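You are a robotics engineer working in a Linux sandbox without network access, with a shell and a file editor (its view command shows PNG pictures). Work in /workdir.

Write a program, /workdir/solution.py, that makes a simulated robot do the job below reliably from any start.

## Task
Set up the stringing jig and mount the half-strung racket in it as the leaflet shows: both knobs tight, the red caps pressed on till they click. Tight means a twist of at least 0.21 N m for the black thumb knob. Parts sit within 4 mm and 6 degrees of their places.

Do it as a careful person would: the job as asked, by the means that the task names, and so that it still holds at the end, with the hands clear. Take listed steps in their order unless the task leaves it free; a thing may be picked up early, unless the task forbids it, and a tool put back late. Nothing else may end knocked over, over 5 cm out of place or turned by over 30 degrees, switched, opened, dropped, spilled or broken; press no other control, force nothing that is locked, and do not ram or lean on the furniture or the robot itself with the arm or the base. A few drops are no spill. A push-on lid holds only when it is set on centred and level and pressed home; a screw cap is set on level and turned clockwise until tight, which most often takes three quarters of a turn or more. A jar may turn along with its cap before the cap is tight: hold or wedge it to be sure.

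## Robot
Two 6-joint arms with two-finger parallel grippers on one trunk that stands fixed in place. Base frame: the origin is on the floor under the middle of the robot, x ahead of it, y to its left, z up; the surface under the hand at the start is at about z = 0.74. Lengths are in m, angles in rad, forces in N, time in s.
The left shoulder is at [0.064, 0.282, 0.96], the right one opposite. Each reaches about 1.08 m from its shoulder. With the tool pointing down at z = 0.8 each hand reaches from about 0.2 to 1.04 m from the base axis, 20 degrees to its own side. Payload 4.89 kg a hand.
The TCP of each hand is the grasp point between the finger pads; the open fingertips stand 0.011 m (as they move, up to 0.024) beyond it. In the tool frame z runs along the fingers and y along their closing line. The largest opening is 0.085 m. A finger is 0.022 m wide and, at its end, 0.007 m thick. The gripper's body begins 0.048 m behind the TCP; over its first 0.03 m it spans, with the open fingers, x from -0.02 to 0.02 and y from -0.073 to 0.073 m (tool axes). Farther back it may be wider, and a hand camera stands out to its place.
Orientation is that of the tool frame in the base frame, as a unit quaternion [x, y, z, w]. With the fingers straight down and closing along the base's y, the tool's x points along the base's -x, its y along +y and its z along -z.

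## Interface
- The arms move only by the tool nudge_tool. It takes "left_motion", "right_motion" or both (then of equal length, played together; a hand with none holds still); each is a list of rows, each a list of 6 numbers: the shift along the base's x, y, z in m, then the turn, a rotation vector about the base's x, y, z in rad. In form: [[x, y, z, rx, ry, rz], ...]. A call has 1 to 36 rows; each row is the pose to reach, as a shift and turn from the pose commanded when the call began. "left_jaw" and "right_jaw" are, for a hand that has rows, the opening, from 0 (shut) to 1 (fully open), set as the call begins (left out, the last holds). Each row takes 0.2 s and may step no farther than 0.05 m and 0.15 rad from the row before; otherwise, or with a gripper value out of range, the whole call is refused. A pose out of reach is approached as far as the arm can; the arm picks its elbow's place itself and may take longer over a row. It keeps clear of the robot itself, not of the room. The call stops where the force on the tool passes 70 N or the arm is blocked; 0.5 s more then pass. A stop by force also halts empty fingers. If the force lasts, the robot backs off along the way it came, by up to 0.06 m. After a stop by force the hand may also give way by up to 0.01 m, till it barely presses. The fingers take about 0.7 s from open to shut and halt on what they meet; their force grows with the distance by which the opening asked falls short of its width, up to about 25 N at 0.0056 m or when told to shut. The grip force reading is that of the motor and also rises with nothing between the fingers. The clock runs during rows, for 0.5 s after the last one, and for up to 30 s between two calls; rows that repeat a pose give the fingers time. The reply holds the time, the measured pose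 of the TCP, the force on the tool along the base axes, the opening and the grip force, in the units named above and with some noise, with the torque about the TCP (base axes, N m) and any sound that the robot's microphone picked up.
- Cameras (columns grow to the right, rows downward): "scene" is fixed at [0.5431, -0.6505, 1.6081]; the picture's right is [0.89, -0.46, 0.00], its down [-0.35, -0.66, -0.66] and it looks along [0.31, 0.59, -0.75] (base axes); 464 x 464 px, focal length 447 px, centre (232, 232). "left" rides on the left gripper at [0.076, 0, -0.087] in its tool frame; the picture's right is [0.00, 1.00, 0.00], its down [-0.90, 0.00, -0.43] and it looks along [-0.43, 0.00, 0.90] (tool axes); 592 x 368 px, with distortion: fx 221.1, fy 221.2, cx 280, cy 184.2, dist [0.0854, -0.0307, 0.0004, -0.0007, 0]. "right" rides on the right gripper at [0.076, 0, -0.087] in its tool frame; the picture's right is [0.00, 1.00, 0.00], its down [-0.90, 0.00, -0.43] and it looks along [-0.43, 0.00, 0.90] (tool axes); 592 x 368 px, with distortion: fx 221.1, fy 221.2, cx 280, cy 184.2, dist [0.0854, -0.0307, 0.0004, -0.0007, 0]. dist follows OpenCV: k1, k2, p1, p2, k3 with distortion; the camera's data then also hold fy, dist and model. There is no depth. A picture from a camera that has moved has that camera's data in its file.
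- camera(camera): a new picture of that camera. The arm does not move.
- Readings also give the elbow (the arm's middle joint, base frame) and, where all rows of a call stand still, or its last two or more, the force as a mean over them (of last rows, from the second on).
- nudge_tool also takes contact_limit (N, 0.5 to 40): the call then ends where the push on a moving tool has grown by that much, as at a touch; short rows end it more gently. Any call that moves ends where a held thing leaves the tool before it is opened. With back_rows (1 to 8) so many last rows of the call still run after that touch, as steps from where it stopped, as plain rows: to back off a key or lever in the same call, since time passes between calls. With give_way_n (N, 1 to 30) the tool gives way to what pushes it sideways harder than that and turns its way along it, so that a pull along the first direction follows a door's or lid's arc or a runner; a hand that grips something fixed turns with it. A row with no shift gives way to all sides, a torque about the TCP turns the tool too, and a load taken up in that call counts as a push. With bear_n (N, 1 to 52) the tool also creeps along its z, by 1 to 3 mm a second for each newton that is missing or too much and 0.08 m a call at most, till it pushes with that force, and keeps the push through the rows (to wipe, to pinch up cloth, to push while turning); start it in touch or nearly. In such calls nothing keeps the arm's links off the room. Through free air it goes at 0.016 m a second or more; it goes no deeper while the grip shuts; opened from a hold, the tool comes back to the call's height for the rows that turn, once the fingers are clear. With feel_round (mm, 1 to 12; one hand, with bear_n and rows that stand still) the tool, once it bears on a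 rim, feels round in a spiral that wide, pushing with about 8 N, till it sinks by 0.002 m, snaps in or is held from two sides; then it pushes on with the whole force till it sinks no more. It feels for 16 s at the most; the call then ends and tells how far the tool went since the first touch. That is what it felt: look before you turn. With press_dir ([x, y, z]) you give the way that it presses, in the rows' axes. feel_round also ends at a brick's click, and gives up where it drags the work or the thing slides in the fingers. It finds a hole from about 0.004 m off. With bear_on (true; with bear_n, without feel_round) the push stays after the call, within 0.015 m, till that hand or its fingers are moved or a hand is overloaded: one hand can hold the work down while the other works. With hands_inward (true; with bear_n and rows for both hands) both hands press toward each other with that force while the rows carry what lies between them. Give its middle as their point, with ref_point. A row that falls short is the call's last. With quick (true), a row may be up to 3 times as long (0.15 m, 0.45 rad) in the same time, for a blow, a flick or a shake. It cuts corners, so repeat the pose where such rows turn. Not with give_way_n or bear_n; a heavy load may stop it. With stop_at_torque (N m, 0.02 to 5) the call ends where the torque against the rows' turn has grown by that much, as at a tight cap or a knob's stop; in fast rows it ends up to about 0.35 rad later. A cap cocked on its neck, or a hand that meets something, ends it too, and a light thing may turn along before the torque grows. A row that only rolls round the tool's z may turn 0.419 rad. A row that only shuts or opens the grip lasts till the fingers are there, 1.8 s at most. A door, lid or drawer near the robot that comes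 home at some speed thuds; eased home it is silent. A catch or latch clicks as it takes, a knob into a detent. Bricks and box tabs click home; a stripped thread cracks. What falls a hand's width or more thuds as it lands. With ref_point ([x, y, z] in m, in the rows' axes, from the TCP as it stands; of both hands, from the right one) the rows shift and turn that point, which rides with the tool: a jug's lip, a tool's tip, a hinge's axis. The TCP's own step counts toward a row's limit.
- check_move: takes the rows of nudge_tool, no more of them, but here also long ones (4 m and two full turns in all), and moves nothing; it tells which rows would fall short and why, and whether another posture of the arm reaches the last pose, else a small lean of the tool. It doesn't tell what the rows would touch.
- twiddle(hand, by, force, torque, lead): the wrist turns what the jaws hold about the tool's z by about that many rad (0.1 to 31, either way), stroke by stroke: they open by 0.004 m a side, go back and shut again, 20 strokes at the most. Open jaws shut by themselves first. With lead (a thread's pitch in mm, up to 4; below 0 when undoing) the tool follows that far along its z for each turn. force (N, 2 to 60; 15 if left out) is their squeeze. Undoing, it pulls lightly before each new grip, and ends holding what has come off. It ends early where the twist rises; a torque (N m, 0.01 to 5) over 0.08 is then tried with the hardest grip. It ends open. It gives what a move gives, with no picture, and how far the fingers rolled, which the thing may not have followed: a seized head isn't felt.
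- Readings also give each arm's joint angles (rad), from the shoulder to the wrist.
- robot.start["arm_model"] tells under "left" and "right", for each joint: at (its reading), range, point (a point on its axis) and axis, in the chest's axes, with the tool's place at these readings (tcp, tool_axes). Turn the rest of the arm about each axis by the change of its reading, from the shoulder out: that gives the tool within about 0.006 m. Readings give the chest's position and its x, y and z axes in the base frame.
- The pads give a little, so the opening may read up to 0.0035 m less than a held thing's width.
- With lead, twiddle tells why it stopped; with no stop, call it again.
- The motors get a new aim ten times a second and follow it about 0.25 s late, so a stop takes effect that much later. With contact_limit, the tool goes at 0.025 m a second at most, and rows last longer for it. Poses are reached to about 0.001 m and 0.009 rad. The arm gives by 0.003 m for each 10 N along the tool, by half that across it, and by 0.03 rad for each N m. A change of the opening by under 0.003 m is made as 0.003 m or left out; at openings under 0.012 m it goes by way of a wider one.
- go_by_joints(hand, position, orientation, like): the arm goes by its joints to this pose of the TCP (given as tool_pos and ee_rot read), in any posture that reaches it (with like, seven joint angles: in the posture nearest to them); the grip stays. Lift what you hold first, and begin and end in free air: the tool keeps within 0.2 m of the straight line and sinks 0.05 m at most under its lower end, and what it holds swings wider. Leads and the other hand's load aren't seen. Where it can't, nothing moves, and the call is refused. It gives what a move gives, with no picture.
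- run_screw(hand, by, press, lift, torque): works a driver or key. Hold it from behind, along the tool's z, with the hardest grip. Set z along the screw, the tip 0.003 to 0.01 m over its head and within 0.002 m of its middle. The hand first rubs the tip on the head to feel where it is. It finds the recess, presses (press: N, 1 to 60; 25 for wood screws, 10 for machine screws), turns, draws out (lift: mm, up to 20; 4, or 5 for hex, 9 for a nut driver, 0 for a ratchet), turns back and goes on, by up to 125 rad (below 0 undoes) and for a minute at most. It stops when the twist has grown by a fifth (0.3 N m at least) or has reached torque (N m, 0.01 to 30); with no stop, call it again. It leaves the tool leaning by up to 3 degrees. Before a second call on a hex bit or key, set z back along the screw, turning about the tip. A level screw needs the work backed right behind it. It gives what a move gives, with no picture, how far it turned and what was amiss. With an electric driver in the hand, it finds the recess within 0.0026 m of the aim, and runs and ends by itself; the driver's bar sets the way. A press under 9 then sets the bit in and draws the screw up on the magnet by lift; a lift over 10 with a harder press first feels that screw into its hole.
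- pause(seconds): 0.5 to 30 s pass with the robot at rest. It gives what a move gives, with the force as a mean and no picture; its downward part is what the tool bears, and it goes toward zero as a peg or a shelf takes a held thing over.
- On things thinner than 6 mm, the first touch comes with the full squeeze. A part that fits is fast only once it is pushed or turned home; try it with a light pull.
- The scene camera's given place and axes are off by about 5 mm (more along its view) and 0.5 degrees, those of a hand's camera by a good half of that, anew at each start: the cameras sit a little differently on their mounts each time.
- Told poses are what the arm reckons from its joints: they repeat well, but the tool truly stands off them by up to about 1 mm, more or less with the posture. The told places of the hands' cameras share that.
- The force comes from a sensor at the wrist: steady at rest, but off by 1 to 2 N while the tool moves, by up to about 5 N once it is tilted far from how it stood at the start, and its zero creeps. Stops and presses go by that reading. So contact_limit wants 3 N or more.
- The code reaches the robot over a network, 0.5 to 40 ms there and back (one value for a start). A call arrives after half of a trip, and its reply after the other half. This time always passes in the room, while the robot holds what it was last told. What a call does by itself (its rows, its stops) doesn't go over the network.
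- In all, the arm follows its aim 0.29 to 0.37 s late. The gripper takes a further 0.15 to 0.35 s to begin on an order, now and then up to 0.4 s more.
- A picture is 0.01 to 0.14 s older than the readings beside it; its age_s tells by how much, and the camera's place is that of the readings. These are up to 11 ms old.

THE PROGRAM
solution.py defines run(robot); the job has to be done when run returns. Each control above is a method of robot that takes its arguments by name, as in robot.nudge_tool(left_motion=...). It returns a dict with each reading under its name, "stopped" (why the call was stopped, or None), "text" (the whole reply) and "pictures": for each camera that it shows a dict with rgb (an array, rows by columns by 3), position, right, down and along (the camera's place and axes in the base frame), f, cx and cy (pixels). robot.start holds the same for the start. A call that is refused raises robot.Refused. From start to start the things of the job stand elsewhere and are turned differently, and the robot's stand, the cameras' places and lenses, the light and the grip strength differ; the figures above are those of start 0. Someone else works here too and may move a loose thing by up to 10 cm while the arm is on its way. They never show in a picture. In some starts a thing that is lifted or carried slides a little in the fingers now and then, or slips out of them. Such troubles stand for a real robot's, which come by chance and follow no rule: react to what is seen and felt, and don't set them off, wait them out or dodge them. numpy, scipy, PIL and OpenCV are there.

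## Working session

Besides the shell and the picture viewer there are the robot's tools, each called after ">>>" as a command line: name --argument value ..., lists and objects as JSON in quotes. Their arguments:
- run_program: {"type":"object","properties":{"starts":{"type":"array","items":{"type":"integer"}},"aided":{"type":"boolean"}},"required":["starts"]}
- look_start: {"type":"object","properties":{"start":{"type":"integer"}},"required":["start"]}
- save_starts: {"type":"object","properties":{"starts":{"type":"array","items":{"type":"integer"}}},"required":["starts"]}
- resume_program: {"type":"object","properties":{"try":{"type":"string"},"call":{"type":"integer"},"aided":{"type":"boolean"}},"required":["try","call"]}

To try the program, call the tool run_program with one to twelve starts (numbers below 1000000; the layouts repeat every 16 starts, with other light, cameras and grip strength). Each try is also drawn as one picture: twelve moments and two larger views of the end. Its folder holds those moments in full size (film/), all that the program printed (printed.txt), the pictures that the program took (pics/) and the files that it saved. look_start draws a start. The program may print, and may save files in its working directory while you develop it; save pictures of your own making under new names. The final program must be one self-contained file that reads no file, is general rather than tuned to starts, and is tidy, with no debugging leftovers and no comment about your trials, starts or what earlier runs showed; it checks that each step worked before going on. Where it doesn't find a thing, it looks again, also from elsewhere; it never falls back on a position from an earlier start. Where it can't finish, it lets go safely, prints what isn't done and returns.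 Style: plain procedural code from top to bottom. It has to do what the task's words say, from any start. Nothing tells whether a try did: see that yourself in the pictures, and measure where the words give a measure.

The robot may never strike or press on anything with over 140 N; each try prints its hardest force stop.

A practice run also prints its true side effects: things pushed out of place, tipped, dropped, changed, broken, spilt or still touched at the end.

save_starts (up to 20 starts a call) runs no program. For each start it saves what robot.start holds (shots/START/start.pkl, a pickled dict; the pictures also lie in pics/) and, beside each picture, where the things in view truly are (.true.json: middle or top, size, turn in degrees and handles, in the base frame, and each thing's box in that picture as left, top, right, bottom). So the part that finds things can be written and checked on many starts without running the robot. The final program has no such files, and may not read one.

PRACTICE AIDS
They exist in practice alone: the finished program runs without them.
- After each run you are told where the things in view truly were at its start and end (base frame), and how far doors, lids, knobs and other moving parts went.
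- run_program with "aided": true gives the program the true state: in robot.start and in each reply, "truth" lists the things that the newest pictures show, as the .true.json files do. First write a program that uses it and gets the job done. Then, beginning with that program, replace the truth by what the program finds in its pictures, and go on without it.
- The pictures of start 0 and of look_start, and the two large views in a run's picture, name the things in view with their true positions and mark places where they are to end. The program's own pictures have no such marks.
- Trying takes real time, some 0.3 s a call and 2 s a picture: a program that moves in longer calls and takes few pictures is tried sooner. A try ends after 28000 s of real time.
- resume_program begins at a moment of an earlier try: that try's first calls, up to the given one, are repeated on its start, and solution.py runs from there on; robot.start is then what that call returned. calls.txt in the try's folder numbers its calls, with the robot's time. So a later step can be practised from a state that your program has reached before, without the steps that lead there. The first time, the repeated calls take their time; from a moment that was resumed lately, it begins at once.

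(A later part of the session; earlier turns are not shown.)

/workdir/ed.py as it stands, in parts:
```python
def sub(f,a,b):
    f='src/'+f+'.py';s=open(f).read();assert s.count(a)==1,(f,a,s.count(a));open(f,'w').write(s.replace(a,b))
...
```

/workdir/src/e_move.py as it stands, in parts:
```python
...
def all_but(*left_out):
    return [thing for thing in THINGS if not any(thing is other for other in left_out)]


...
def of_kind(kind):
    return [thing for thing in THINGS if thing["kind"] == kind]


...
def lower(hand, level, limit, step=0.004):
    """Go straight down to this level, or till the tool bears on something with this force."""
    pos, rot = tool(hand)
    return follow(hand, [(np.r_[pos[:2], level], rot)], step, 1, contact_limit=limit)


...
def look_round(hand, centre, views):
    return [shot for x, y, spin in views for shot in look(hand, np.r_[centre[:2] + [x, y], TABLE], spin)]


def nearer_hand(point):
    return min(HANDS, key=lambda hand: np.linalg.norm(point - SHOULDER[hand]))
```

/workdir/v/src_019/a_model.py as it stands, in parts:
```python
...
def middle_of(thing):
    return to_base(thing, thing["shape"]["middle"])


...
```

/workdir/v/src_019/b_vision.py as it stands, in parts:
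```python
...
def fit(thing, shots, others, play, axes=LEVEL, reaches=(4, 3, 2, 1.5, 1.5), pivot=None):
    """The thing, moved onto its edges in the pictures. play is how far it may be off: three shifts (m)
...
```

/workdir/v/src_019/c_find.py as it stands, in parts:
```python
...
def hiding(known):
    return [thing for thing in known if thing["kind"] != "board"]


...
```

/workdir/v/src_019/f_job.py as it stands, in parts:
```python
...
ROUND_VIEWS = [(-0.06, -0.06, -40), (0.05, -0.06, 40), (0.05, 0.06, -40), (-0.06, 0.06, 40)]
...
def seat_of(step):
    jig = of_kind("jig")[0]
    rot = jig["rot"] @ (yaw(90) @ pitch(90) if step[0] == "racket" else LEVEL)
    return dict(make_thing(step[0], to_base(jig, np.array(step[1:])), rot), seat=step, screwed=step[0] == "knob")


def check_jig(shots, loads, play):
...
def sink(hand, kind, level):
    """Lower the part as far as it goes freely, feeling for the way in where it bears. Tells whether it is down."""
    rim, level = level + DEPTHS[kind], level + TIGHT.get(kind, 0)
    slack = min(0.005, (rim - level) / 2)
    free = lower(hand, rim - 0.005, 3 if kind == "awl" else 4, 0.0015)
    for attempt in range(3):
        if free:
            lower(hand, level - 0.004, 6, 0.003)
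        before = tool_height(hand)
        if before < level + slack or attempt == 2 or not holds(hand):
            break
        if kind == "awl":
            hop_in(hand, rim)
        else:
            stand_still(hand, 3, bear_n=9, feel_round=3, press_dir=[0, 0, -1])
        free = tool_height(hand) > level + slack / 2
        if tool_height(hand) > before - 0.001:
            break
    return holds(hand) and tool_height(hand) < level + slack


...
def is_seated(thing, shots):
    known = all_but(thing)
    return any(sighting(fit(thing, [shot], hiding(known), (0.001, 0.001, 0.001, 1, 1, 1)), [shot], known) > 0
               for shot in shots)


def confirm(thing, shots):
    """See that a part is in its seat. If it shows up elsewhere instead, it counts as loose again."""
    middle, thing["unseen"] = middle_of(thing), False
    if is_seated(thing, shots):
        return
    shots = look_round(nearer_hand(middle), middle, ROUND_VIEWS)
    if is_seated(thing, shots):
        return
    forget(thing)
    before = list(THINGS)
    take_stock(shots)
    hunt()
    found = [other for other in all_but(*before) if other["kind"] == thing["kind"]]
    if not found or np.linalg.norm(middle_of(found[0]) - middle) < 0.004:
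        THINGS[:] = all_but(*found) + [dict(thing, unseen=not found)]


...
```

```bash
cd /workdir && cat src/b_vision.py; cat ed.py lg.sh build.py; ls runs/019_start87 | head -20; ls runs/019_start87 | wc -l
```

```text
# ---------------------------------------------------------------- pictures

# Hue range (degrees, of log red/green against log blue/green) and range of saturation.
HUES = {"blue": (88, 150, 0.2, 9), "purple": (45, 85, 0.3, 9), "red": (-28, 15, 0.5, 9),
        "green": (-168, -98, 0.15, 9), "brass": (-92, -63, 0.45, 9), "yellow": (-88, -66, 0.9, 9),
        "orange": (-66, -35, 0.9, 9), "wood": (-65, -35, 0.2, 0.85)}
GREYS = ("metal", "white", "black")

# How each hand camera really sits on its mount: a shift and a turn, in the camera's axes.
MOUNT = {"left": np.zeros(6), "right": np.zeros(6)}
# The tint that each hand camera gives to the bare table.
CAST = {"left": np.zeros(2), "right": np.zeros(2)}


def ramp(values, start, end):
    return np.clip((values - start) / (end - start), 0, 1)


def make_shot(hand, picture, tool_pos, tool_rot, width):
    """A picture without lens distortion, and the mask of what the fingers leave free."""
    lens = np.array([[picture["f"], 0, picture["cx"]], [0, picture.get("fy", picture["f"]), picture["cy"]], [0, 0, 1]])
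    size = picture["rgb"].shape[1::-1]
    maps = cv2.initUndistortRectifyMap(lens, np.array(picture.get("dist", [0] * 5), float), None, lens, size,
                                       cv2.CV_32FC1)
    image = cv2.remap(picture["rgb"].astype(np.float32), *maps, cv2.INTER_CUBIC, borderMode=cv2.BORDER_REPLICATE)
    axes = Rotation.from_matrix(np.column_stack([picture[key] for key in ("right", "down", "along")])).as_matrix()
    shot = dict(hand=hand, lens=lens, pos=np.array(picture["position"]), axes=axes,
                image=cv2.GaussianBlur(np.maximum(image, 0), (0, 0), 0.5))
    free = (maps[0] > 2) & (maps[0] < size[0] - 3) & (maps[1] > 2) & (maps[1] < size[1] - 3)
    fingers = make_thing("fingers", tool_pos, tool_rot, make_shape(finger_solids(width), 1))
    free &= ~ndimage.binary_dilation(covered(shot, [fingers]), iterations=3)
    free[[0, -1]] = free[:, [0, -1]] = False
    shot["free"] = free
    return shot


def viewpoint(shot):
    mount = MOUNT[shot["hand"]]
    return shot["pos"] + shot["axes"] @ mount[:3], shot["axes"] @ turn(mount[3:])


def to_rays(shot, points):
    eye, axes = viewpoint(shot)
    return (points - eye) @ axes @ shot["lens"].T


def project(shot, points):
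    rays = to_rays(shot, points)
    return np.clip(rays[..., :2] / np.maximum(rays[..., 2:], 0.001), -5000, 5000)


def sample(image, pixels):
    flat = pixels.astype(np.float32).reshape(len(pixels), -1, 2)
    values = cv2.remap(image.astype(np.float32, copy=False), flat[..., 0], flat[..., 1], cv2.INTER_LINEAR)
    return values.reshape(pixels.shape[:-1] + image.shape[2:])


def pixel_index(shot, pixels):
    rows, columns = shot["free"].shape
    return (np.clip(pixels[..., 1] + 0.5, 0, rows - 1).astype(np.int32) * columns
            + np.clip(pixels[..., 0] + 0.5, 0, columns - 1).astype(np.int32))


def in_view(shot, points):
    return shot["free"].ravel()[pixel_index(shot, project(shot, points))]


def shows(shot, point):
    return in_view(shot, point) and np.linalg.norm(shot["pos"] - point) < 0.42


def covered(shot, things):
    """Mask of the pixels that these things take up, but for the floors on which a part may lie."""
    mask = np.zeros(shot["image"].shape[:2], np.uint8)
    for thing in things:
        for corners in itertools.compress(thing["shape"]["corners"], thing["shape"]["colours"] != "floor"):
            pixels = project(shot, to_base(thing, corners))
            cv2.fillConvexPoly(mask, cv2.convexHull(np.round(pixels).astype(np.int32)), 1)
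    return mask > 0


def tint_map(shot):
    logs = np.log(cv2.GaussianBlur(shot["image"], (0, 0), 0.6) + 6)
    return logs[..., [0, 2]] - logs[..., [1]] - CAST[shot["hand"]], logs.mean(2)


def colour_map(shot, name):
    """How well each pixel suits the named colour, from 0 to 1."""
    if "colours" not in shot:
        tint, light = tint_map(shot)
        hue, strength = np.degrees(np.arctan2(tint[..., 1], tint[..., 0])), np.linalg.norm(tint, axis=2)
        maps = {key: ramp(hue, first - 3, first + 3) * ramp(hue, last + 3, last - 3)
                * ramp(strength, 0.7 * least, 1.2 * least) * (strength < most)
                for key, (first, last, least, most) in HUES.items()}
        maps["hole"] = ramp(cv2.medianBlur(light, 3) - cv2.dilate(light, np.ones((13, 13))), -0.1, -0.4)
        around = ndimage.median_filter(np.where(shot["free"], light, np.median(light[shot["free"]]))[::8, ::8], 13)
        light -= cv2.resize(around, light.shape[::-1])
        maps["black"] = ramp(strength, 0.4, 0.25) * ramp(light, -0.1, -0.3)
        maps["white"] = ramp(strength, 0.3, 0.2) * ramp(light, -0.05, 0.12)
        maps["metal"] = ramp(strength, 0.65, 0.45) * (1 - maps["blue"]) * (1 - maps["green"])
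        shot["colours"] = {key: (255 * value).astype(np.uint8) for key, value in maps.items()}
    return shot["colours"][name] / np.float32(255)


def edge_maps(shot):
    """How strong an edge each pixel is, from 0 to 1, for eight directions of its normal."""
    if "edges" not in shot:
        image = cv2.GaussianBlur(shot["image"], (0, 0), 0.6)
        down, right = np.gradient(image, axis=(0, 1))
        slopes = np.array([np.linalg.norm(right * np.cos(a) + down * np.sin(a), axis=2)
                           for a in np.arange(8) * np.pi / 8], np.float32)
        slopes = (slopes - np.roll(slopes, 4, axis=0)) / (image.mean(2) + 40)
        shot["edges"] = (255 * np.sqrt(ramp(slopes, 0.012, 0.1))).astype(np.uint8)
    return shot["edges"] / np.float32(255)


def outline(thing, eye):
    """Points on the edges of a thing that can be seen from the eye, and the steps along these edges."""
    shape, eye = thing["shape"], to_own(thing, eye)
    lines = [(shape["points"], shape["steps"])]
    for low, high in zip(shape["low"][shape["round"]], shape["high"][shape["round"]]):
        (x, y, _), radius = (low + high) / 2, (high[0] - low[0]) / 2
        away = np.hypot(eye[0] - x, eye[1] - y)
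        if away > radius and high[2] - low[2] > 0.002:
            for angle in np.arctan2(eye[1] - y, eye[0] - x) + np.arccos(radius / away) * np.array([-1, 1]):
                flank = (x + radius * np.cos(angle), y + radius * np.sin(angle))
                lines.append(spaced((*flank, low[2]), (*flank, high[2]), shape["gap"]))
    points, steps = np.vstack([line[0] for line in lines]), np.vstack([line[1] for line in lines])
    seen = first_hits(shape, eye, points - eye, 0.0002)[0] > 1
    points, steps = points[seen], steps[seen]
    if "frame" in shape:
        along = (np.roll(shape["frame"], -1, 0) - np.roll(shape["frame"], 1, 0)) / 2
        side = unit(np.cross(along, shape["frame"] - eye)) * [0.005, 0.003, 0.003]
        points = np.vstack([points, shape["frame"] + side, shape["frame"] - side])
        steps = np.vstack([steps, along, along])
    return to_base(thing, points), steps @ thing["rot"].T


def patches(thing, eye):
    """Points all over the thing as the eye sees it and round about it, with the colour of each ("" off it)."""
    shape, eye = thing["shape"], to_own(thing, eye)
    across = np.linalg.svd([shape["middle"] - eye])[2][1:]
    ticks = np.linspace(-1, 1, 25) * (shape["radius"] + 0.004)
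    rays = shape["middle"] - eye + np.stack(np.meshgrid(ticks, ticks), -1).reshape(-1, 2) @ across
    depth, solid = first_hits(shape, eye, rays)
    on = np.isfinite(depth)
    beside = ndimage.binary_dilation(on.reshape(25, 25), iterations=2).ravel()
    points = eye + rays * np.where(on, depth - 0.005, 1)[:, None]
    return to_base(thing, points[beside]), np.where(on, shape["colours"][solid], "")[beside]


def unhidden(shot, points, others):
    """Which points are in the picture with neither the fingers nor other things before them."""
    eye = viewpoint(shot)[0]
    seen = in_view(shot, points)
    rays = unit(points - eye)
    for other in others:
        close = seen & (np.linalg.norm(np.cross(rays, middle_of(other) - eye), axis=1) < other["shape"]["radius"])
        if close.any():
            seen[close] = first_hits(other["shape"], to_own(other, eye), (points[close] - eye) @ other["rot"],
                                     0.0002)[0] > 0.99
    return seen


def match_edges(thing, shot, others, reach):
    """Pair the thing's edges with the picture's. Gives the points, how each moves its edge (pixels per
    metre), how far the picture's edge lies off (pixels), how clear that is, and the length it stands for."""
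    eye, axes = viewpoint(shot)
    points, steps = outline(thing, eye)
    seen = unhidden(shot, points, others)
    points, steps = points[seen], steps[seen]
    if not len(points):
        return points, points, np.zeros(0), np.zeros(0), np.zeros(0)
    pixels = project(shot, points)
    along = project(shot, points + steps / 2) - project(shot, points - steps / 2) + 1e-9
    length, along = np.linalg.norm(along, axis=1), unit(along)
    normal = along[:, ::-1] * [-1, 1]
    ticks = np.arange(-reach - 1, reach + 1.01, 0.5)
    strips = sample(shot["image"], pixels[:, None, None] + ticks[:, None, None] * normal[:, None, None]
                    + np.array([[-1], [0], [1]]) * along[:, None, None])
    profile = strips.mean(2)
    slope = np.linalg.norm(profile[:, 2:] - profile[:, :-2], axis=2)
    skew = np.linalg.norm(strips[:, 1:-1, 2] - strips[:, 1:-1, 0], axis=2) / 2
    clear = np.maximum((slope - skew) / (profile[:, 1:-1].mean(2) + 40), 0)[:, 1:-1]
    clear *= (slope[:, 1:-1] >= slope[:, :-2]) & (slope[:, 1:-1] > slope[:, 2:])
    rows, best = np.arange(len(points)), np.argmax(np.sqrt(clear) * np.exp(-0.8 * (ticks[2:-2] / reach) ** 2), 1)
    before, peak, after = (slope[rows, best + k] for k in range(3))
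    offset = ticks[best + 2] + np.clip(0.25 * (before - after) / np.minimum(before - 2 * peak + after, -1e-6), -1, 1)
    pull = np.column_stack([normal, -(normal * pixels).sum(1)]) @ shot["lens"] @ axes.T / to_rays(shot, points)[:, 2:]
    return points, pull, offset, ramp(clear[rows, best], 0.01, 0.07), np.minimum(length, 4) / 4


def robust_step(jacobian, offset, weight, stiffness, drift, scale):
    """One least-squares step that gives little heed to edges far off; a spring holds the unknowns back."""
    step = np.zeros(len(drift))
    for _ in range(6):
        heed = weight / (1 + ((offset - jacobian @ step) / scale) ** 2) ** 2
        step = np.linalg.solve(jacobian.T @ (jacobian * heed[:, None]) + stiffness,
                               jacobian.T @ (heed * offset) - stiffness @ drift)
    return step


def fit(thing, shots, others, play, axes=LEVEL, reaches=(4, 3, 2, 1.5, 1.5), pivot=None):
    """The thing, moved onto its edges in the pictures. play is how far it may be off: three shifts (m)
    and three turns about the pivot (degrees), along the axes."""
    thing = dict(thing)
    pivot = thing["shape"]["middle"] if pivot is None else to_own(thing, pivot)
    frame = np.kron(np.eye(2), axes)
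    stiffness = frame @ np.diag(np.maximum(np.r_[play[:3], np.radians(play[3:])], 1e-6) ** -2) @ frame.T
    drift = np.zeros(6)
    for reach in reaches if shots else ():
        centre = to_base(thing, pivot)
        matches = [match_edges(thing, shot, others, reach) for shot in shots]
        points, pull, offset, clear, length = (np.concatenate(column) for column in zip(*matches))
        jacobian = np.hstack([pull, np.cross(points - centre, pull)])
        step = robust_step(jacobian, offset, clear ** 2 * length, stiffness, drift, reach / 3)
        drift += step
        thing["rot"] = turn(step[3:]) @ thing["rot"]
        thing["pos"] = centre + step[:3] - thing["rot"] @ pivot
    return thing


def edge_likeness(thing, shots, others):
    """How well the pictures bear out the thing's edges (0 to 1), and how many whole views that rests on."""
    hits, total, views = 0.0, 1e-6, 0.0
    for shot in shots:
        _, _, offset, clear, length = match_edges(thing, shot, others, 2)
        hits += (clear * length * np.exp(-(offset / 1.1) ** 2)).sum()
        total += length.sum()
        views += len(offset) / max(1, len(outline(thing, viewpoint(shot)[0])[0]))
    return hits / total, views


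def likeness(thing, shots, others):
    """From 0 to 1, how well the pictures bear out the thing at its pose: its edges and a loose part's colours."""
    score, views = edge_likeness(thing, shots, others)
    if thing["kind"] not in PARTS:
        return score
    on, off = [], []
    for shot in shots:
        points, colours = patches(thing, viewpoint(shot)[0])
        seen = unhidden(shot, points, others)
        index, colours = pixel_index(shot, project(shot, points[seen])), colours[seen]
        for name in set(colours) - {"any", "hole"}:
            suits = colour_map(shot, name or PARTS[thing["kind"]][1]).ravel()
            (on if name else off).extend(suits[index[colours == name]])
    spill = 0 if thing["kind"] == "end post" else np.mean(off or [0])
    heed = 0.7 if PARTS[thing["kind"]][1] in GREYS else 0.45
    return score * np.mean(on or [0]) ** heed * (1 - 0.5 * spill) * min(1, 0.4 + 0.4 * views)


def scan(guesses, shifts, shots, known, blur):
    """Try each guess at each shift. Gives them at their best shifts, the best first. Known things are left out."""
    kind = guesses[0]["kind"]
    scores, views = np.zeros((len(guesses), len(shifts))), np.ones((len(guesses), 1))
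    for shot in shots:
        eye = viewpoint(shot)[0]
        free = shot["free"] & ~ndimage.binary_erosion(covered(shot, known))
        edges = [(cv2.dilate(layer, np.ones((blur, blur))) - 0.3) * free for layer in edge_maps(shot)]
        tints = {name: (colour_map(shot, name) - 0.5) * free
                 for name in set(guesses[0]["shape"]["colours"]) - {"any"} if kind in PARTS}
        moves = to_rays(shot, eye + shifts).T.astype(np.float32, order="C")[:, None]

        def total(layer, rays, weights):
            if not len(rays):
                return 0
            x, y, z = rays.T.astype(np.float32)[..., None] + moves
            z = np.maximum(z, 0.001)
            return weights.astype(np.float32) @ cv2.remap(layer, x / z, y / z, cv2.INTER_NEAREST)

        for guess, score, count in zip(guesses, scores, views):
            if kind in PARTS and not shows(shot, middle_of(guess)):
                continue
            count += 1
            points, steps = outline(guess, eye)
            along, rays = project(shot, points + steps) - project(shot, points), to_rays(shot, points)
            normal = np.round(np.arctan2(along[:, 0], -along[:, 1]) * 8 / np.pi) % 8
            length = np.clip(np.linalg.norm(along, axis=1), 0.01, 4)
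            for k in range(8):
                score += total(edges[k], rays[normal == k], length[normal == k] / length.sum())
            if tints:
                points, colours = patches(guess, eye)
                rays, off = to_rays(shot, points), colours == ""
                weights = np.where(off, -0.3 / off.sum(), 0.6 / (~off).sum())
                for name, layer in tints.items():
                    chosen = (colours == name) | off & (name == PARTS[kind][1] != "metal")
                    score += total(layer, rays[chosen], weights[chosen])
    order = np.argsort(-(scores / views).max(1))
    return [dict(guesses[k], pos=guesses[k]["pos"] + shifts[scores[k].argmax()]) for k in order]


def shift_grid(reach_x, reach_y, step, heights=(0.0,)):
    xs, ys = (np.arange(-round(reach / step), round(reach / step) + 1) * step for reach in (reach_x, reach_y))
    return np.stack(np.meshgrid(xs, ys, heights), -1).reshape(-1, 3)


GRID = np.stack(np.meshgrid(np.arange(0.54, 1.16, 0.004), np.arange(-0.7, 0.84, 0.004), indexing="ij"), -1)


def top_view(shots, layers, height, known=()):
    """The mean of one layer per picture, laid out on GRID at this height, and how many pictures see each cell."""
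    points = np.dstack([GRID, np.full(GRID.shape[:2], height)])
    total, count = np.zeros(GRID.shape[:2]), np.zeros(GRID.shape[:2])
    for shot, layer in zip(shots, layers):
        pixels, eye = project(shot, points), viewpoint(shot)[0]
        steep = ramp(-unit(points - eye)[..., 2], 0.45, 0.7)
        seen = sample(shot["free"] & ~covered(shot, known), pixels) * steep
        total += sample(layer, pixels) * seen
        count += seen
    return total / np.maximum(count, 0.5), count
def sub(f,a,b):
    f='src/'+f+'.py';s=open(f).read();assert s.count(a)==1,(f,a,s.count(a));open(f,'w').write(s.replace(a,b))
def between(f,a,b,new):
    f='src/'+f+'.py';s=open(f).read();i=s.index(a);j=s.index(b,i+1) if b else len(s);open(f,'w').write(s[:i]+new+s[j:])
#!/bin/bash
# lg.sh run:start from to  -> compact log between steps
d=$(ls -d runs/${1%%:*}_start${1##*:})
awk -v a="$2" -v b="$3" '/^STEP /{on=($2>=a&&$2<=b)} on' $d/log.txt | grep -v "^       miss" | sed -e 's/nudge //' -e "s/'contact_limit'/lim/" -e "s/'\(left\|right\)_jaw'/jaw/" -e 's/stopped in row [0-9]* ([a-z]* hand)//' -e 's/  */ /g' -e 's/0\.\([0-9]\{3,4\}\)/.\1/g' -e 's/ T\[[^]]*\]//' | cut -c1-${4:-170}
import sys,pickle,zlib,base64
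# usage: build.py final | build.py dev [until] [checkpoint.pkl]
s=''.join(open('src/%s.py'%n).read() for n in('a_model','b_vision','c_find','d_plan','e_move','f_job'))
if sys.argv[1]=='dev':
    until=int(sys.argv[2]) if len(sys.argv)>2 else 99
    res=None
    if len(sys.argv)>3:
        d=pickle.load(open(sys.argv[3],'rb'));d=d.get('state',d);print('resume at call',d['calls'])
        res=base64.b64encode(zlib.compress(pickle.dumps(d))).decode()
    s+=open('src/z_dev.py').read()+'\nUNTIL=%d\nRESUME=%r\n'%(until,res)
open('solution.py','w').write(s);compile(s,'solution.py','exec');print(len(s.splitlines()),'lines')
calls.txt
cp00.pkl
cp01.pkl
cp02.pkl
cp03.pkl
cp04.pkl
cp05.pkl
cp06.pkl
cp07.pkl
cp08.pkl
cp09.pkl
cp10.pkl
cp11.pkl
cp12.pkl
cp13.pkl
cp14.pkl
cp15.pkl
cp16.pkl
cp17.pkl
cp18.pkl
238
```

```bash
cd /workdir && ./lg.sh 019:87 12 13 190 | head -150
```

```text
STEP 12 ('knob', 0.0, -.111, .0925) after call 280, 1610s (moves 950, cam 141)
PICK knob at [.8846 .3656 .7597] lean 0 by left tilt 0 cost 1.8 to [.714 .138 .7393]
 #281 t666 l n15 {jaw: .471} -> [.8842 .3656 .8983] w.0396 F[ 0.5 -0.4 -0.1] 
 #282 snap left
 shown knob 0.90 views 1.0 lean 0.0 no truth near
 shown knob 0.77 views 1.0 lean 90.0 err [ 0.8 1. -0.4] tilt 90.0/90
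 #283 t669 l n5 -> [.8851 .3652 .8096] w.0396 F[ 0.2 -0.3 -0.1] 
 #284 snap left
 shown knob 0.83 views 1.0 lean 0.0 no truth near
 #285 t670 l n3 -> [.8842 .3655 0.81 ] w.0396 F[ 0.2 -0.1 -0.2] 
 #286 t673 l n8 {lim: 5} -> [.8847 .366 .7806] w.0396 F[ 0.2 0.1 -0.2] 
 #287 t675 l n4 {jaw: 0.0} -> [.8847 .3659 .7806] w.0320 F[ 0.6 -0.4 -0.5] 
 picked score 0.71 no truth near
 carry 41 41 41 40 25 25 17 17 17 17 33 33 33 33 34 42 42 26 18 via [.7978 .3486 .7894]
 #288 t681 l n22 -> [.7141 .1384 .7903] w.0320 F[0.5 0.1 0.2] 
 #289 snap left
 load moved [ 0. 0.1 -0.3] mm [0.1 0.5 0. ] deg like 0.86 no truth near
 #290 t683 l n4 -> [.7141 .1373 .7801] w.0320 F[ 0.6 -0.2 -0.2] 
 #291 snap left
 load moved [0. 0. 0.3] mm [ 0.1 0.3 -0. ] deg like 0.58 no truth near
 #292 t684 l n4 -> [.7133 .1379 .7812] w.0320 F[ 0.7 -0.4 -0.4] 
 #293 t686 l n9 {lim: 3} -> [.7132 .1379 .7728] w.0320 F[ 0.3 -0.6 0.3] : TOUCH
 #294 t688 l n4 {jaw: .471} -> [.7132 .1379 .7728] w.0408 F[ 0.2 -0.6 -0.1] 
 #295 t690 l n8 -> [.7133 .1377 .8989] w.0408 F[ 0.5 -0.5 -0.4] 
 #296 snap left
 shown knob 0.85 views 1.0 lean 0.0 no truth near
 placed no truth near
PICK knob at [.7139 .138 .7517] lean 0 by right tilt 0 cost 0.2 to ('knob', 0.0, -.111, .0925)
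 #297 t700 l n12 -> [.4197 .3593 1.06 ] w.0408 F[ 0.3 -0.2 -0.2] 
 #298 t704 r n16 {jaw: .471} -> [.7134 .1378 .8977] w.0400 F[-0.7 0.7 -1.2] 
 #299 snap right
 shown knob 0.86 views 1.0 lean 0.0 no truth near
 #300 t706 r n6 -> [.7136 .137 .8024] w.0400 F[ 0.2 -0.3 -0.4] 
 #301 snap right
 shown knob 0.67 views 1.0 lean 0.0 no truth near
 #302 t708 r n3 -> [.7118 .1375 .8021] w.0400 F[ 0. -0.1 -1.1] 
 #303 t711 r n9 {lim: 5} -> [.7125 .1376 .7726] w.0400 F[-0.2 0.3 -0.9] 
 #304 t713 r n4 {jaw: 0.0} -> [.7125 .1376 .7726] w.0316 F[-0.3 0.2 -0.8] 
 picked score 0.54 no truth near
 carry 17 17 32 48 64 80 96 98 98 102 111 111 106 113 121 123 123 via [.7125 .0578 .8526]
 #305 t718 r n19 -> [ .8596 -.0754 .8948] w.0316 F[-1. 0.8 -1.1] 
 #306 snap right
 load moved [-0. 0.1 -0.1] mm [-0. 0.4 0. ] deg like 0.75 no truth near
 jig moved [0.1 0.1] mm at [.8592 .0356 0.74 ] yaw -0.20
 #307 t720 r n4 -> [ .8591 -.0754 .8851] w.0316 F[-0.1 0.4 -1.6] 
 #308 snap right
 load moved [-0. 0. 0.4] mm [-0. 0.3 0. ] deg like 0.75 no truth near
 jig moved [-0.4 0. ] mm at [.8589 .0356 0.74 ] yaw -0.21
 #309 t722 r n4 -> [ .8583 -.0756 .8855] w.0316 F[-0.1 0.3 -0.9] 
 #310 t725 r n10 {lim: 4} -> [ .8583 -.0754 .8767] w.0316 F[-0.2 0.7 -1.5] : TOUCH
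 #311 t742 r n3 {'bear_n': 9, 'feel_round': 3} -> [ .8496 -.0783 .8708] w.0316 F[19.8 10.3 -0.2] 
 | the right tool went since the first touch: [-.0078, -.0025, -.0006]
 left to go 4.7 
 #312 t812 twidd r n0 {'by': 20, 'force': 20, 'torque': 0.3, 'lead': 1.0} -> [ .8481 -.0792 .8692] w.0472 F[ 0.1 0.2 -1.3] 
 | fingers rolled: 18.151 / strokes: 7
 #313 t879 twidd r n0 {'by': 20, 'force': 20, 'torque': 0.3, 'lead': 1.0} -> [ .8473 -.0783 .867 ] w.0472 F[-0.3 0.5 -1.4] 
 | fingers rolled: 15.708 / strokes: 6
 #314 t917 twidd r n0 {'by': 20, 'force': 20, 'torque': 0.3, 'lead': 1.0} -> [ .8482 -.0789 .8666] w.0472 F[ 0.1 0.2 -0.9] the twist at the wrist rose to the torque asked for
 | fingers rolled: 3.927 / strokes: 4 / stopped: the twist at the wrist rose to the torque asked for
 #315 t919 r n4 {jaw: .602} -> [ .8482 -.0789 .8666] w.0512 F[ 0.1 0.2 -1.1] 
 #316 t920 r n4 -> [ .8481 -.0787 .8988] w.0512 F[ 0.3 0. -2.2] 
 #317 snap right
 shown knob 0.16 views 1.0 lean 0.1 no truth near
 #318 t924 r n13 {jaw: 1.0} -> [ .799 -.1357 .9194] w.0852 F[ 0. 0.4 -1.5] 
 #319 snap right
 #320 t928 r n15 {jaw: 1.0} -> [ .8903 -.1421 .9194] w.0852 F[-0.2 -0.1 -0.7] 
 #321 snap right
 #322 t932 r n16 {jaw: 1.0} -> [ .8738 -.0285 .9158] w.0852 F[-0.4 0.3 -0.9] 
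 #323 snap right
 #324 t936 r n15 {jaw: 1.0} -> [ .7979 -.0148 .921 ] w.0852 F[ 0.4 0.7 -1.4] 
 #325 snap right
 shown knob 0.22 views 1.0 lean 0.0 no truth near
 shown knob 0.10 views 0.9 lean 0.0 no truth near
 shown knob 0.03 views 0.9 lean 0.0 no truth near
 shown knob 0.06 views 1.0 lean 0.0 no truth near
!! HUNT None
 after hunt {}
 !! NOT PLACED knob no truth near
PICK knob at [ .8498 -.078 .8461] lean 32 by right tilt 0 cost 0.6 to ('knob', 0.0, -.111, .0925)
 #326 t943 r n9 {jaw: 1.0} -> [ .8494 -.0782 .9949] w.0852 F[-0.1 0.4 -1.3] 
 #327 snap right
 #328 t948 r n17 {jaw: .471} -> [ .8396 -.0784 .9149] w.0396 F[-0.1 1.2 -0.7] 
 #329 snap right
 shown knob 0.58 views 1.0 lean 10.6 no truth near
 #330 t950 r n5 -> [ .8457 -.078 .8928] w.0396 F[ 0.5 0. -0.2] 
 #331 snap right
 shown knob 0.61 views 1.0 lean 0.1 no truth near
 #332 t952 r n4 -> [ .8481 -.0794 .8941] w.0396 F[ 0.1 -0.3 -1.2] 
 #333 t954 r n9 {lim: 5} -> [ .8486 -.0782 .8638] w.0396 F[-0.3 0.5 -0.6] 
 #334 t956 r n4 {jaw: 0.0} -> [ .8487 -.0787 .8639] w.0316 F[0.4 0.9 0.9] 
 picked score 0.56 no truth near
 carry 122 122 122 123 via [ .8487 -.0787 .8945]
 #335 t959 r n7 -> [ .8587 -.0749 .8844] w.0316 F[ -2.4 1.1 -30. ] 
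 carry 122 122 123 via [ .8587 -.0749 .8945]
 #336 t961 r n5 -> [ .8591 -.0732 .9023] w.0324 F[ -0.2 4.3 -32.1] 
 carry 130 130 122 123 via [ .8591 -.0732 .9023]
 #337 t964 r n6 -> [ .8593 -.0767 .8957] w.0320 F[ -0.4 2.6 -29.9] 
 #338 snap right
 load moved [-0. 0. 2.7] mm [ 0. -0.1 -0. ] deg like 0.41 no truth near
 jig moved [ 0.1 -0.3] mm at [.859 .0353 0.74 ] yaw 0.22
 #339 t966 r n4 -> [ .8604 -.0794 .8896] w.0316 F[ -0.1 -5.3 -25. ] 
 #340 snap right
 load moved [ 0. -0.1 0.2] mm [-0. 0.1 -0. ] deg like 0.44 no truth near
 jig moved [1.4 0.4] mm at [.8604 .0357 0.74 ] yaw 0.28
 #341 t967 r n4 -> [ .8624 -.0767 .8887] w.0316 F[ 0.1 -9.6 -23.4] 
 #342 t968 r n11 {lim: 4} -> [ .8623 -.0763 .8886] w.0316 F[ 0.3 0.3 -28.5] : TOUCH
 #343 t973 r n3 {'bear_n': 9, 'feel_round': 3} -> [ .8626 -.0846 .8685] w.0316 F[ -2.1 -0.7 -26.5] : it sank and bears again, or is held from two sides
 | the right tool went since the first touch: [.0003, -.0089, -.0203]
 left to go 0.4 
 #344 t986 twidd r n0 {'by': 20, 'force': 20, 'torque': 0.3, 'lead': 1.0} -> [ .8628 -.0848 .8697] w.0472 F[ 0.4 0.2 -1.1] the twist at the wrist rose to the torque asked for
 | fingers rolled: 0.0 / strokes: 2 / stopped: the twist at the wrist rose to the torque asked for
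 #345 t988 r n4 {jaw: .602} -> [ .8628 -.0848 .8698] w.0512 F[ 0.4 0.3 -0.9] 
 #346 t989 r n4 -> [ .8626 -.0848 .8994] w.0512 F[ 0.2 0. -1.4] 
 #347 snap right
 shown knob 0.08 views 1.0 lean 0.0 no truth near
 #348 t992 r n9 {jaw: 1.0} -> [ .8012 -.1356 .9205] w.0852 F[-0.1 0.6 -0.9] 
 #349 snap right
 #350 t996 r n15 {jaw: 1.0} -> [ .8937 -.142 .9191] w.0852 F[-0.1 0.3 -0.2] 
 #351 snap right
 #352 t1000 r n16 {jaw: 1.0} -> [ .8754 -.0279 .916 ] w.0852 F[-0.3 -0.4 -0.5] 
 #353 snap right
 #354 t1004 r n15 {jaw: 1.0} -> [ .8013 -.0149 0.92 ] w.0852 F[ 0.1 0.4 -1.1] 
 #355 snap right
 shown knob 0.10 views 1.0 lean 0.0 no truth near
 shown knob 0.08 views 0.9 lean 0.0 no truth near
 shown knob 0.22 views 0.9 lean 0.0 no truth near
 shown knob 0.08 views 1.0 lean 0.0 no truth near
!! HUNT None
 after hunt {}
 !! NOT PLACED knob no truth near
PICK knob at [ .862 -.0831 .8459] lean 8 by right tilt 0 cost 0.4 to ('knob', 0.0, -.111, .0925)
 #356 t1012 r n9 {jaw: 1.0} -> [ .8471 -.089 .995 ] w.0852 F[-0.5 0.2 -0.9] 
 #357 snap right
 #358 t1015 r n15 {jaw: .471} -> [ .8609 -.0856 .9035] w.0400 F[-0.3 -0.1 -0.3] 
 #359 snap right
 shown knob 0.74 views 1.0 lean 1.4 no truth near
 #360 t1017 r n4 -> [ .8619 -.0844 .8938] w.0400 F[ 0.4 0.2 -0.7] 
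 #361 snap right
 shown knob 0.72 views 1.0 lean 1.5 no truth near
 #362 t1019 r n3 -> [ .8623 -.0835 .8943] w.0400 F[ 0.8 0.4 -0.8] 
 #363 t1021 r n9 {lim: 5} -> [ .8623 -.0848 .864 ] w.0400 F[ 0.6 0.6 -0.6] 
 #364 t1023 r n4 {jaw: 0.0} -> [ .8624 -.0849 .8642] w.0316 F[ 2.4 1. -1. ] 
 picked score 0.54 no truth near
 carry 123 123 123 121 106 90 79 95 105 121 123 123 via [ .8272 -.1201 .8777]
 #365 t1028 r n15 -> [ .8582 -.0788 .8901] w.0320 F[ -3. -8.7 -23. ] 
 carry 123 123 123 123 via [ .8582 -.0788 .8948]
 #366 t1030 r n6 -> [ .8612 -.0754 .8943] w.0320 F[ -1.3 -9.5 -24.9] 
 #367 snap right
 load moved [-0. 0. 5.4] mm [ 0. -0. -0.] deg like 0.40 no truth near
 jig moved [2.4 1.8] mm at [.8628 .0376 0.74 ] yaw -0.44
```

```bash
cd /workdir && cat src/c_find.py
```

```text
# ---------------------------------------------------------------- finding things

FREE_PLAY = (0.01, 0.01, 0.006, 15, 15, 15)
FLAT_PLAY = (0.01, 0.01, 0, 0, 0, 10)
RACKET_PLAY = (0.0002, 0.01, 0.01, 2, 0.02, 0.02)
SURE = 0.28
AWL_TIP = TABLE + BOARD + 0.004
ROOM = dict(front=0.0, wall=9.0)
PLATE_TINT = (-0.01, 0.075)
# The ring that tells a part's two faces apart: its radius and height, which way it faces, and its least contrast.
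RINGS = {"cap": (0.005, 0, -1, 0.3), "disc": (0.0102, 0.0095, 1, 0.035)}


def facing(shots, point, most=4):
    """The nearest pictures that show this point."""
    shots = [shot for shot in shots if shows(shot, point)]
    return sorted(shots, key=lambda shot: np.linalg.norm(shot["pos"] - point))[:most]


def resting(kind, spot, rot, floor=TABLE):
    """A thing turned like this, with its middle over the spot, on the floor."""
    thing = make_thing(kind, (0, 0, 0), rot)
    thing["pos"] = np.array([*(spot[:2] - middle_of(thing)[:2]), floor - lowest(thing)])
    return thing


def find_jig(shots):
    guesses = [make_thing("jig", (0.85, 0.05, TABLE), yaw(angle)) for angle in range(-12, 13, 2)]
    guess = scan(guesses, shift_grid(0.13, 0.25, 0.006), shots, [], 5)[0]
    jig = fit(guess, shots, [], FLAT_PLAY, reaches=(8, 6, 4, 3, 2))
    return jig if likeness(jig, shots, []) > 0.2 else None


def calibrate(jig, shots):
    """Learn from several views of the jig how one hand's camera sits; gives the jig as that hand sees it."""
    mount, jig = MOUNT[shots[0]["hand"]], dict(jig)
    stiffness = np.diag(np.array([0.01, 0.01, 0.03] + [0.004] * 3 + [0.008] * 3) ** -2)
    for reach in (10, 8, 6, 5, 4, 3, 2, 2, 1.5, 1.5):
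        rows = []
        for shot in shots:
            eye, axes = viewpoint(shot)
            points, pull, offset, clear, length = match_edges(jig, shot, [], reach)
            rows.append(np.column_stack([pull[:, :2], np.cross(points - jig["pos"], pull)[:, 2], -pull @ axes,
                                         -np.cross(points - eye, pull) @ axes, offset, clear ** 2 * length]))
        rows = np.vstack(rows)
        step = robust_step(rows[:, :9], rows[:, 9], rows[:, 10], stiffness, np.r_[0, 0, 0, mount], reach / 3)
        jig["pos"], jig["rot"] = jig["pos"] + [*step[:2], 0], turn(UP * step[2]) @ jig["rot"]
        mount += step[3:]
    plate = to_base(jig, shift_grid(0.08, 0.13, 0.01, [PLATE]))
    tints = np.vstack([sample(tint_map(shot)[0], project(shot, plate))[in_view(shot, plate)] for shot in shots])
    CAST[shots[0]["hand"]] += np.median(tints, axis=0) - PLATE_TINT
    return jig


def find_slabs(kind, colour, height, shots):
    """Large patches of one colour, as blocks of this height on the table."""
    patch = top_view(shots, [colour_map(shot, colour) for shot in shots], TABLE + min(height, 0.02))[0] > 0.45
    patch = ndimage.binary_fill_holes(patch & on_table(GRID, 0.004))
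    labels, count = ndimage.label(ndimage.binary_opening(patch, np.ones((12, 12))))
    slabs = []
    for cells in (GRID[labels == k + 1] for k in range(count)):
        middle, size, angle = cv2.minAreaRect(cells.astype(np.float32))
        if len(cells) > 500 and max(size) < 0.36:
            x, y = np.array(size) / 2 + 0.002
            shape = make_shape([block(colour, (-x, x), (-y, y), (0, height))], 0.005)
            slabs.append(make_thing(kind, (*middle, TABLE), yaw(angle), shape))
    return slabs


def find_table_ends(shots, jig):
    """Where the table gives way to warmer colours: the floor at its front, and a wall at its left."""
    warmth, count = top_view(shots, [tint_map(shot)[0] @ [1, -1] for shot in shots], TABLE)
    bare = (warmth < 0.1) & (count > 0.3)
    xs, ys = GRID[:, 0, 0], GRID[0, :, 1]
    ROOM["front"] = xs[np.argmax(bare.sum(1) > 0.5 * (count > 0.3).sum(1) + 5)]
    beyond = (ys > jig["pos"][1] + 0.3) & (bare.sum(0) < 0.15 * (count > 0.3).sum(0) + 3)
    ROOM["wall"] = ys[beyond][0] if beyond.any() else ys[-1]


def on_table(spots, margin):
    return (spots[..., 0] > ROOM["front"] + margin) & (spots[..., 1] < ROOM["wall"] - margin)


def edge_risk(spots):
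    """From 0 to 1, how readily a thing that falls at these spots would go over the table's edge."""
    return ramp(np.minimum(spots[..., 0] - ROOM["front"], ROOM["wall"] - spots[..., 1]), 0.16, 0.03)


def find_leaflet(shots, jig):
    guesses = [make_thing("leaflet", jig["pos"] + [0.23, 0, 0], yaw(angle) @ pitch(27)) for angle in range(-8, 9)]
    leaflet = scan(guesses, shift_grid(0.07, 0.16, 0.004), shots, [jig], 3)[0]
    strips = [block("any", (-0.004, 0.04), (-0.225, 0.225), (z, z + 0.03)) for z in np.arange(0, 0.29, 0.03)]
    return dict(leaflet, shape=make_shape(strips, 1))


def search_racket(shots, known, level, tips, rolls, play):
    """The best fitting racket whose orange handle lies at about this level, with its score."""
    orange = top_view(shots, [colour_map(shot, "orange") for shot in shots], level + 0.005)[0] > 0.5
    labels, count = ndimage.label(orange)
    if not count:
        return dict(score=0)
    cells = GRID[labels == np.bincount(labels[orange]).argmax()]
    along = np.linalg.eigh(np.cov(cells.T, bias=True))[1][:, 1]
    heading = np.degrees(np.arctan2(along[1], along[0]))
    rots = [yaw(heading + flip + angle) @ pitch(tip) for flip in (0, 180) for angle in np.arange(-5, 5.1, 0.7)
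            for tip in tips]
    guesses = [make_thing("racket", np.r_[cells.mean(0), level] + 0.42 * rot[:, 2], rot) for rot in rots]
    racket = scan(guesses, shift_grid(0.048, 0.008, 0.003) @ yaw(heading).T, shots, known, 3)[0]
    fits = [fit(dict(racket, rot=racket["rot"] @ yaw(roll)), shots, known, play, racket["rot"], (7, 5, 4, 3, 2, 2))
            for roll in rolls]
    return max((dict(racket, score=likeness(racket, shots, known)) for racket in fits), key=score_of)


def find_racket(shots, known):
    """The racket most likely lies flat on the table, but it may have fallen onto something."""
    best = search_racket(shots, known, TABLE + 0.0146, [90.95], [0], RACKET_PLAY)
    for lift in (0.016, 0.034, 0.052, 0.07):
        if best["score"] < 0.5:
            other = search_racket(shots, known, TABLE + lift, range(80, 100, 2), range(-30, 31, 6), FREE_PLAY)
            best = max(best, dict(other, score=0.9 * other["score"]), key=score_of)
    return best if best["score"] > 0.25 else None


def vacant(points, known):
    """Which of these points over the table are not taken by a known thing."""
    free = on_table(points, 0.008)
    for thing in known:
        if thing["kind"] not in ("board", "jig"):
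            free &= distances(thing["shape"], to_own(thing, points)) > 0.02 * (thing["kind"] in ("leaflet", "cloth"))
    return free


def hiding(known):
    return [thing for thing in known if thing["kind"] != "board"]


def seeds(kind, shots, known):
    """Where the colour of this kind gathers unexplained over the table or a raised racket, the likeliest first."""
    colour, tall = PARTS[kind][1], SHAPES[kind]["high"][:, 2].max()
    layers = [colour_map(shot, colour) for shot in shots]
    if colour in GREYS:
        layers = [layer * cv2.blur(edge_maps(shot).max(0), (5, 5)) * 2 for layer, shot in zip(layers, shots)]
    raised_rackets = [thing for thing in known if thing["kind"] == "racket" and "seat" in thing]
    found = []
    for racket in [None] + raised_rackets:
        floor, best = TABLE + STRINGS * bool(racket), np.zeros(GRID.shape[:2])
        for height in (0.016, 0.008 + 0.7 * tall):
            view = top_view(shots, layers, floor + height, hiding(known))[0]
            best = np.maximum(best, ndimage.gaussian_filter(view, 2.5) - 0.5 * ndimage.gaussian_filter(view, 8))
        peaks = (best == ndimage.maximum_filter(best, 7)) & (best > 0.06)
        rows = np.column_stack([GRID[peaks], np.full(peaks.sum(), floor + 0.015), best[peaks]])
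        found.append(rows[distances(racket["shape"], to_own(racket, rows[:, :3])) < 0.025] if racket else rows)
    found = np.vstack(found)
    points = found[np.argsort(-found[:, 3]), :3]
    return points[vacant(points, known)]


def upright_postures(kind):
    return [yaw(spin) for spin in (range(0, 180, 12) if kind == "clamp" else [0])]


def odd_postures(kind):
    """Tipped over an edge, lying, or on its head."""
    if kind == "clamp":
        return ([rot @ yaw(way) @ pitch(16) @ yaw(-way) for rot in upright_postures(kind) for way in range(0, 360, 60)]
                + [yaw(way) @ pitch(97) @ yaw(spin) for way in range(0, 360, 12) for spin in (0, 90)])
    return ([yaw(way) @ pitch(tip) for tip in (12, 22) for way in range(0, 360, 45)]
            + [yaw(way) @ pitch(90) for way in range(0, 360, 12)] + [pitch(180)])


def stand_of(awl):
    return make_thing("awl stand", (*awl["pos"][:2], TABLE + BOARD))


def squared(thing):
    """The thing standing or lying flat on what is under it, if it nearly does so already."""
    kind, bottom = thing["kind"], lowest(thing)
    tips = np.array([0, 180] if kind == "clamp" else [0, 87 if kind == "shaft rest" else 90, 180])
    tip = tips[abs(tips - lean(thing)).argmin()]
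    floors = TABLE + np.array([0, BOARD, PLATE])
    floor, slack = (AWL_TIP, 0.012) if kind == "awl" and not tip else (floors[abs(floors - bottom).argmin()], 0.006)
    if abs(lean(thing) - tip) > 12 or abs(floor - bottom) > slack:
        return None
    rot = turn(unit(np.cross(thing["rot"][:, 2], UP) + 1e-9) * np.radians(lean(thing) - tip)) @ thing["rot"]
    return dict(thing, **resting(kind, middle_of(thing), rot, floor), square=True)


def hiding_for(thing, known):
    """What may hide this thing: the known things, and round an upright awl its own stand."""
    if thing["kind"] != "awl" or lean(thing) > 12:
        return hiding(known)
    return [other for other in hiding(known) if other["kind"] != "awl stand"] + [stand_of(thing)]


def ring_shown(thing, shots, known):
    """How plainly the pictures show the ring on one face of the thing; below zero if that face looks plain."""
    radius, level, side, contrast = RINGS[thing["kind"]]
    radii = radius + np.linspace(-0.003, 0.005, 5)
    circles = to_base(thing, UP * level + np.multiply.outer(radii, ring(0 * UP, 1, 0.2)[0]))
    total = 0
    for shot in shots:
        frontal = side * unit(viewpoint(shot)[0] - thing["pos"]) @ thing["rot"][:, 2]
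        if frontal > 0.3 and unhidden(shot, circles[2], hiding(known)).mean() > 0.8:
            light = np.log(sample(shot["image"], project(shot, circles)).mean(2) + 6)
            total += frontal * (min(np.median(abs(np.diff(light, 2, axis=0)).max(0)) / contrast, 2) - 1)
    return total


def scored(thing, shots, known):
    """The thing, the right way round, with its likeness as its score; less for a posture that is unlikely."""
    if thing["kind"] in RINGS:
        thing = max(thing, turned_over(thing), key=lambda guess: ring_shown(guess, shots, known))
    odds = (0.7 if lean(thing) > 135 else 1) * ramp(lowest(thing), TABLE - 0.012, TABLE - 0.002)
    if not thing["square"]:
        points = to_base(thing, thing["shape"]["points"])
        propped = any(distances(other["shape"], to_own(other, points)).min() < 0.006 for other in known)
        odds *= 0.92 if propped else 0.75
    return dict(thing, score=odds * likeness(thing, shots, hiding_for(thing, known)))


def settle(thing, shots, known):
    """Fit a loose part freely, then set it square on what is under it if the pictures bear that out as well."""
    thing = scored(dict(fit(thing, shots, hiding_for(thing, known), FREE_PLAY), square=False), shots, known)
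    square = squared(thing)
    if square is None:
        return thing
    share = 0.7 if thing["kind"] == "awl" else 0.85 if angle_between(square["rot"][:, 2], thing["rot"][:, 2]) < 4 else 1
    square = scored(fit(square, shots, hiding_for(square, known), FLAT_PLAY), shots, known)
    return square if square["score"] > share * thing["score"] else thing


def score_of(thing):
    return thing["score"]


def beyond_doubt(thing):
    return thing["score"] > PARTS[thing["kind"]][2]


def overlaps(thing, known):
    inner = to_base(thing, (thing["shape"]["low"] + thing["shape"]["high"]) / 2)
    inner = np.vstack([inner, middle_of(thing)])
    return any(distances(other["shape"], to_own(other, inner)).min() < -0.0006 for other in hiding(known))


def search(kind, spots, rots, tries, shots, known):
    """The best fitting parts of this kind round the spots, in one of these postures, each tried on two floors."""
    guesses = [resting(kind, spot, rot, AWL_TIP if kind == "awl" and rot[2, 2] > 0.5 else floor_at(spot, known))
               for spot in spots for rot in rots]
    solid, found = [thing for thing in hiding(known) if thing["kind"] != "jig"], []
    for guess in scan(guesses, shift_grid(0.024, 0.024, 0.003, (0, BOARD)), shots, solid, 2)[:3 * tries]:
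        middle, views = middle_of(guess), facing(shots, middle_of(guess))
        twin = any(np.linalg.norm(middle - middle_of(thing)) < 0.012 and beyond_doubt(thing) for thing in found)
        if views and not twin and len(found) < tries:
            found.append(settle(guess, views, known))
            if not beyond_doubt(found[-1]) and found[-1]["score"] > 0.15:
                sight = middle - np.mean([shot["pos"] for shot in views], axis=0)
                step = BOARD * (1 if lowest(guess) < floor_at(middle, known) + BOARD / 2 else -1) * sight / sight[2]
                found[-1] = max(found[-1], settle(dict(guess, pos=guess["pos"] + step), views, known), key=score_of)
    return [thing for thing in found if thing["score"] > SURE and on_table(middle_of(thing), 0)]


def floor_at(point, known):
    """The height of what a part at this point would lie on: the strings, the jig's plate or the table."""
    if point[2] > TABLE + STRINGS:
        return TABLE + STRINGS
    jig = next(thing for thing in known if thing["kind"] == "jig")
    return TABLE + PLATE * (distances(jig["shape"], to_own(jig, np.array([[*point[:2], TABLE + PLATE / 2]])))[0] < 0)


def best_apart(things, wanted, known):
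    chosen = []
    for thing in sorted(things, key=score_of, reverse=True):
        if sum(other["kind"] == thing["kind"] for other in chosen) < wanted[thing["kind"]]:
            if not overlaps(thing, known + chosen):
                chosen.append(thing)
    return chosen


def find_parts(wanted, shots, known):
    """So many parts of each kind as are wanted, apart from the known things; fewer if there are none."""
    candidates, good = [], []
    for odd in (False, True):
        for kind, count in wanted.items():
            def short():
                return count - sum(thing["kind"] == kind for thing in good)

            spots = seeds(kind, shots, known + good) if short() else []
            if odd:
                doubtful = [middle_of(thing) for thing in best_apart(candidates, wanted, known)
                            if thing["kind"] == kind and not beyond_doubt(thing)]
                batches = [([spot], rots, tries, facing(shots, spot + 0.01 * UP))
                           for spot in doubtful + list(spots[:short() + 4])
                           for rots, tries in ((upright_postures(kind), 1), (odd_postures(kind), 3))]
            else:
                spots = spots[:80 if PARTS[kind][1] in GREYS else count + 3]
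                batches = [(spots, upright_postures(kind), count + 3, shots)]
            for batch in batches:
                if short() and len(batch[0]):
                    candidates += search(kind, *batch, known + good)
                    good = [thing for thing in best_apart(candidates, wanted, known) if beyond_doubt(thing)]
    return best_apart(candidates, wanted, known)
```

```bash
cd /workdir && python - <<'EOF'
from ed import *
sub('f_job','''    jig = of_kind("jig")[0]
    jig.update(fit(jig, shots, hiding(all_but(jig)) + loads, (play, play, 0, 0, 0, 150 * play),
                   reaches=(5, 4, 3, 2, 1.5, 1.5)))
''','''    """Bring the pose of the jig up to date, and of all that is seated on it. play is how far it may have moved."""
    jig, reaches = of_kind("jig")[0], (14, 12, 10, 8, 6) * (play > 0.005) + (5, 4, 3, 2, 1.5, 1.5)
    jig.update(fit(jig, shots, hiding(all_but(jig)) + loads, (play, play, 0, 0, 0, 150 * play), reaches=reaches))
''')
sub('f_job','''        if free:
            lower(hand, level - 0.004, 6, 0.003)
''','''        if free or attempt == 0 and kind != "awl":
            lower(hand, level - 0.004, 6, 0.003)
''')
sub('f_job','''    middle, thing["unseen"] = middle_of(thing), False
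    if is_seated(thing, shots):
        return
    shots = look_round(nearer_hand(middle), middle, ROUND_VIEWS)
    if is_seated(thing, shots):
        return
''','''    thing["unseen"] = False
    if is_seated(thing, shots):
        return
    shots = look_round(nearer_hand(thing["pos"]), thing["pos"], ROUND_VIEWS)
    check_jig(shots, [], 0.01)
    if is_seated(thing, shots):
        return
''')
sub('f_job','''np.linalg.norm(middle_of(found[0]) - middle) < 0.004:''','''np.linalg.norm(middle_of(found[0]) - middle_of(thing)) < 0.004:''')
EOF
cat t34.py | head -40; python build.py dev
```

```text
from off import *
import re
exec(open("src/f_job.py").read().split("def find_on_seat")[1].split("def take_stock")[0].join(["def find_on_seat",""]).replace("seat if home else best","best"))
for r in sys.argv[1:]:
    L=open(rd(r,0)+'/log.txt').read();i=L.index('racket check')
    ns=[int(n) for n in re.findall(r'#(\d+) snap',L[:i])[-4:]]
    S=[shot(r,n) for n in ns];out=[]
    SURE=0
    for step in STEPS[10:]:
        n=len(THINGS);find_on_seat(step,S);t=THINGS[n:];del THINGS[n:]
        out.append('%s %s'%(step[0],'%.2f'%t[0]['score'] if t and 'score' in t[0] else ('HOME' if t else '-')))
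    print(r,' | '.join(out),flush=True)
2036 lines
```

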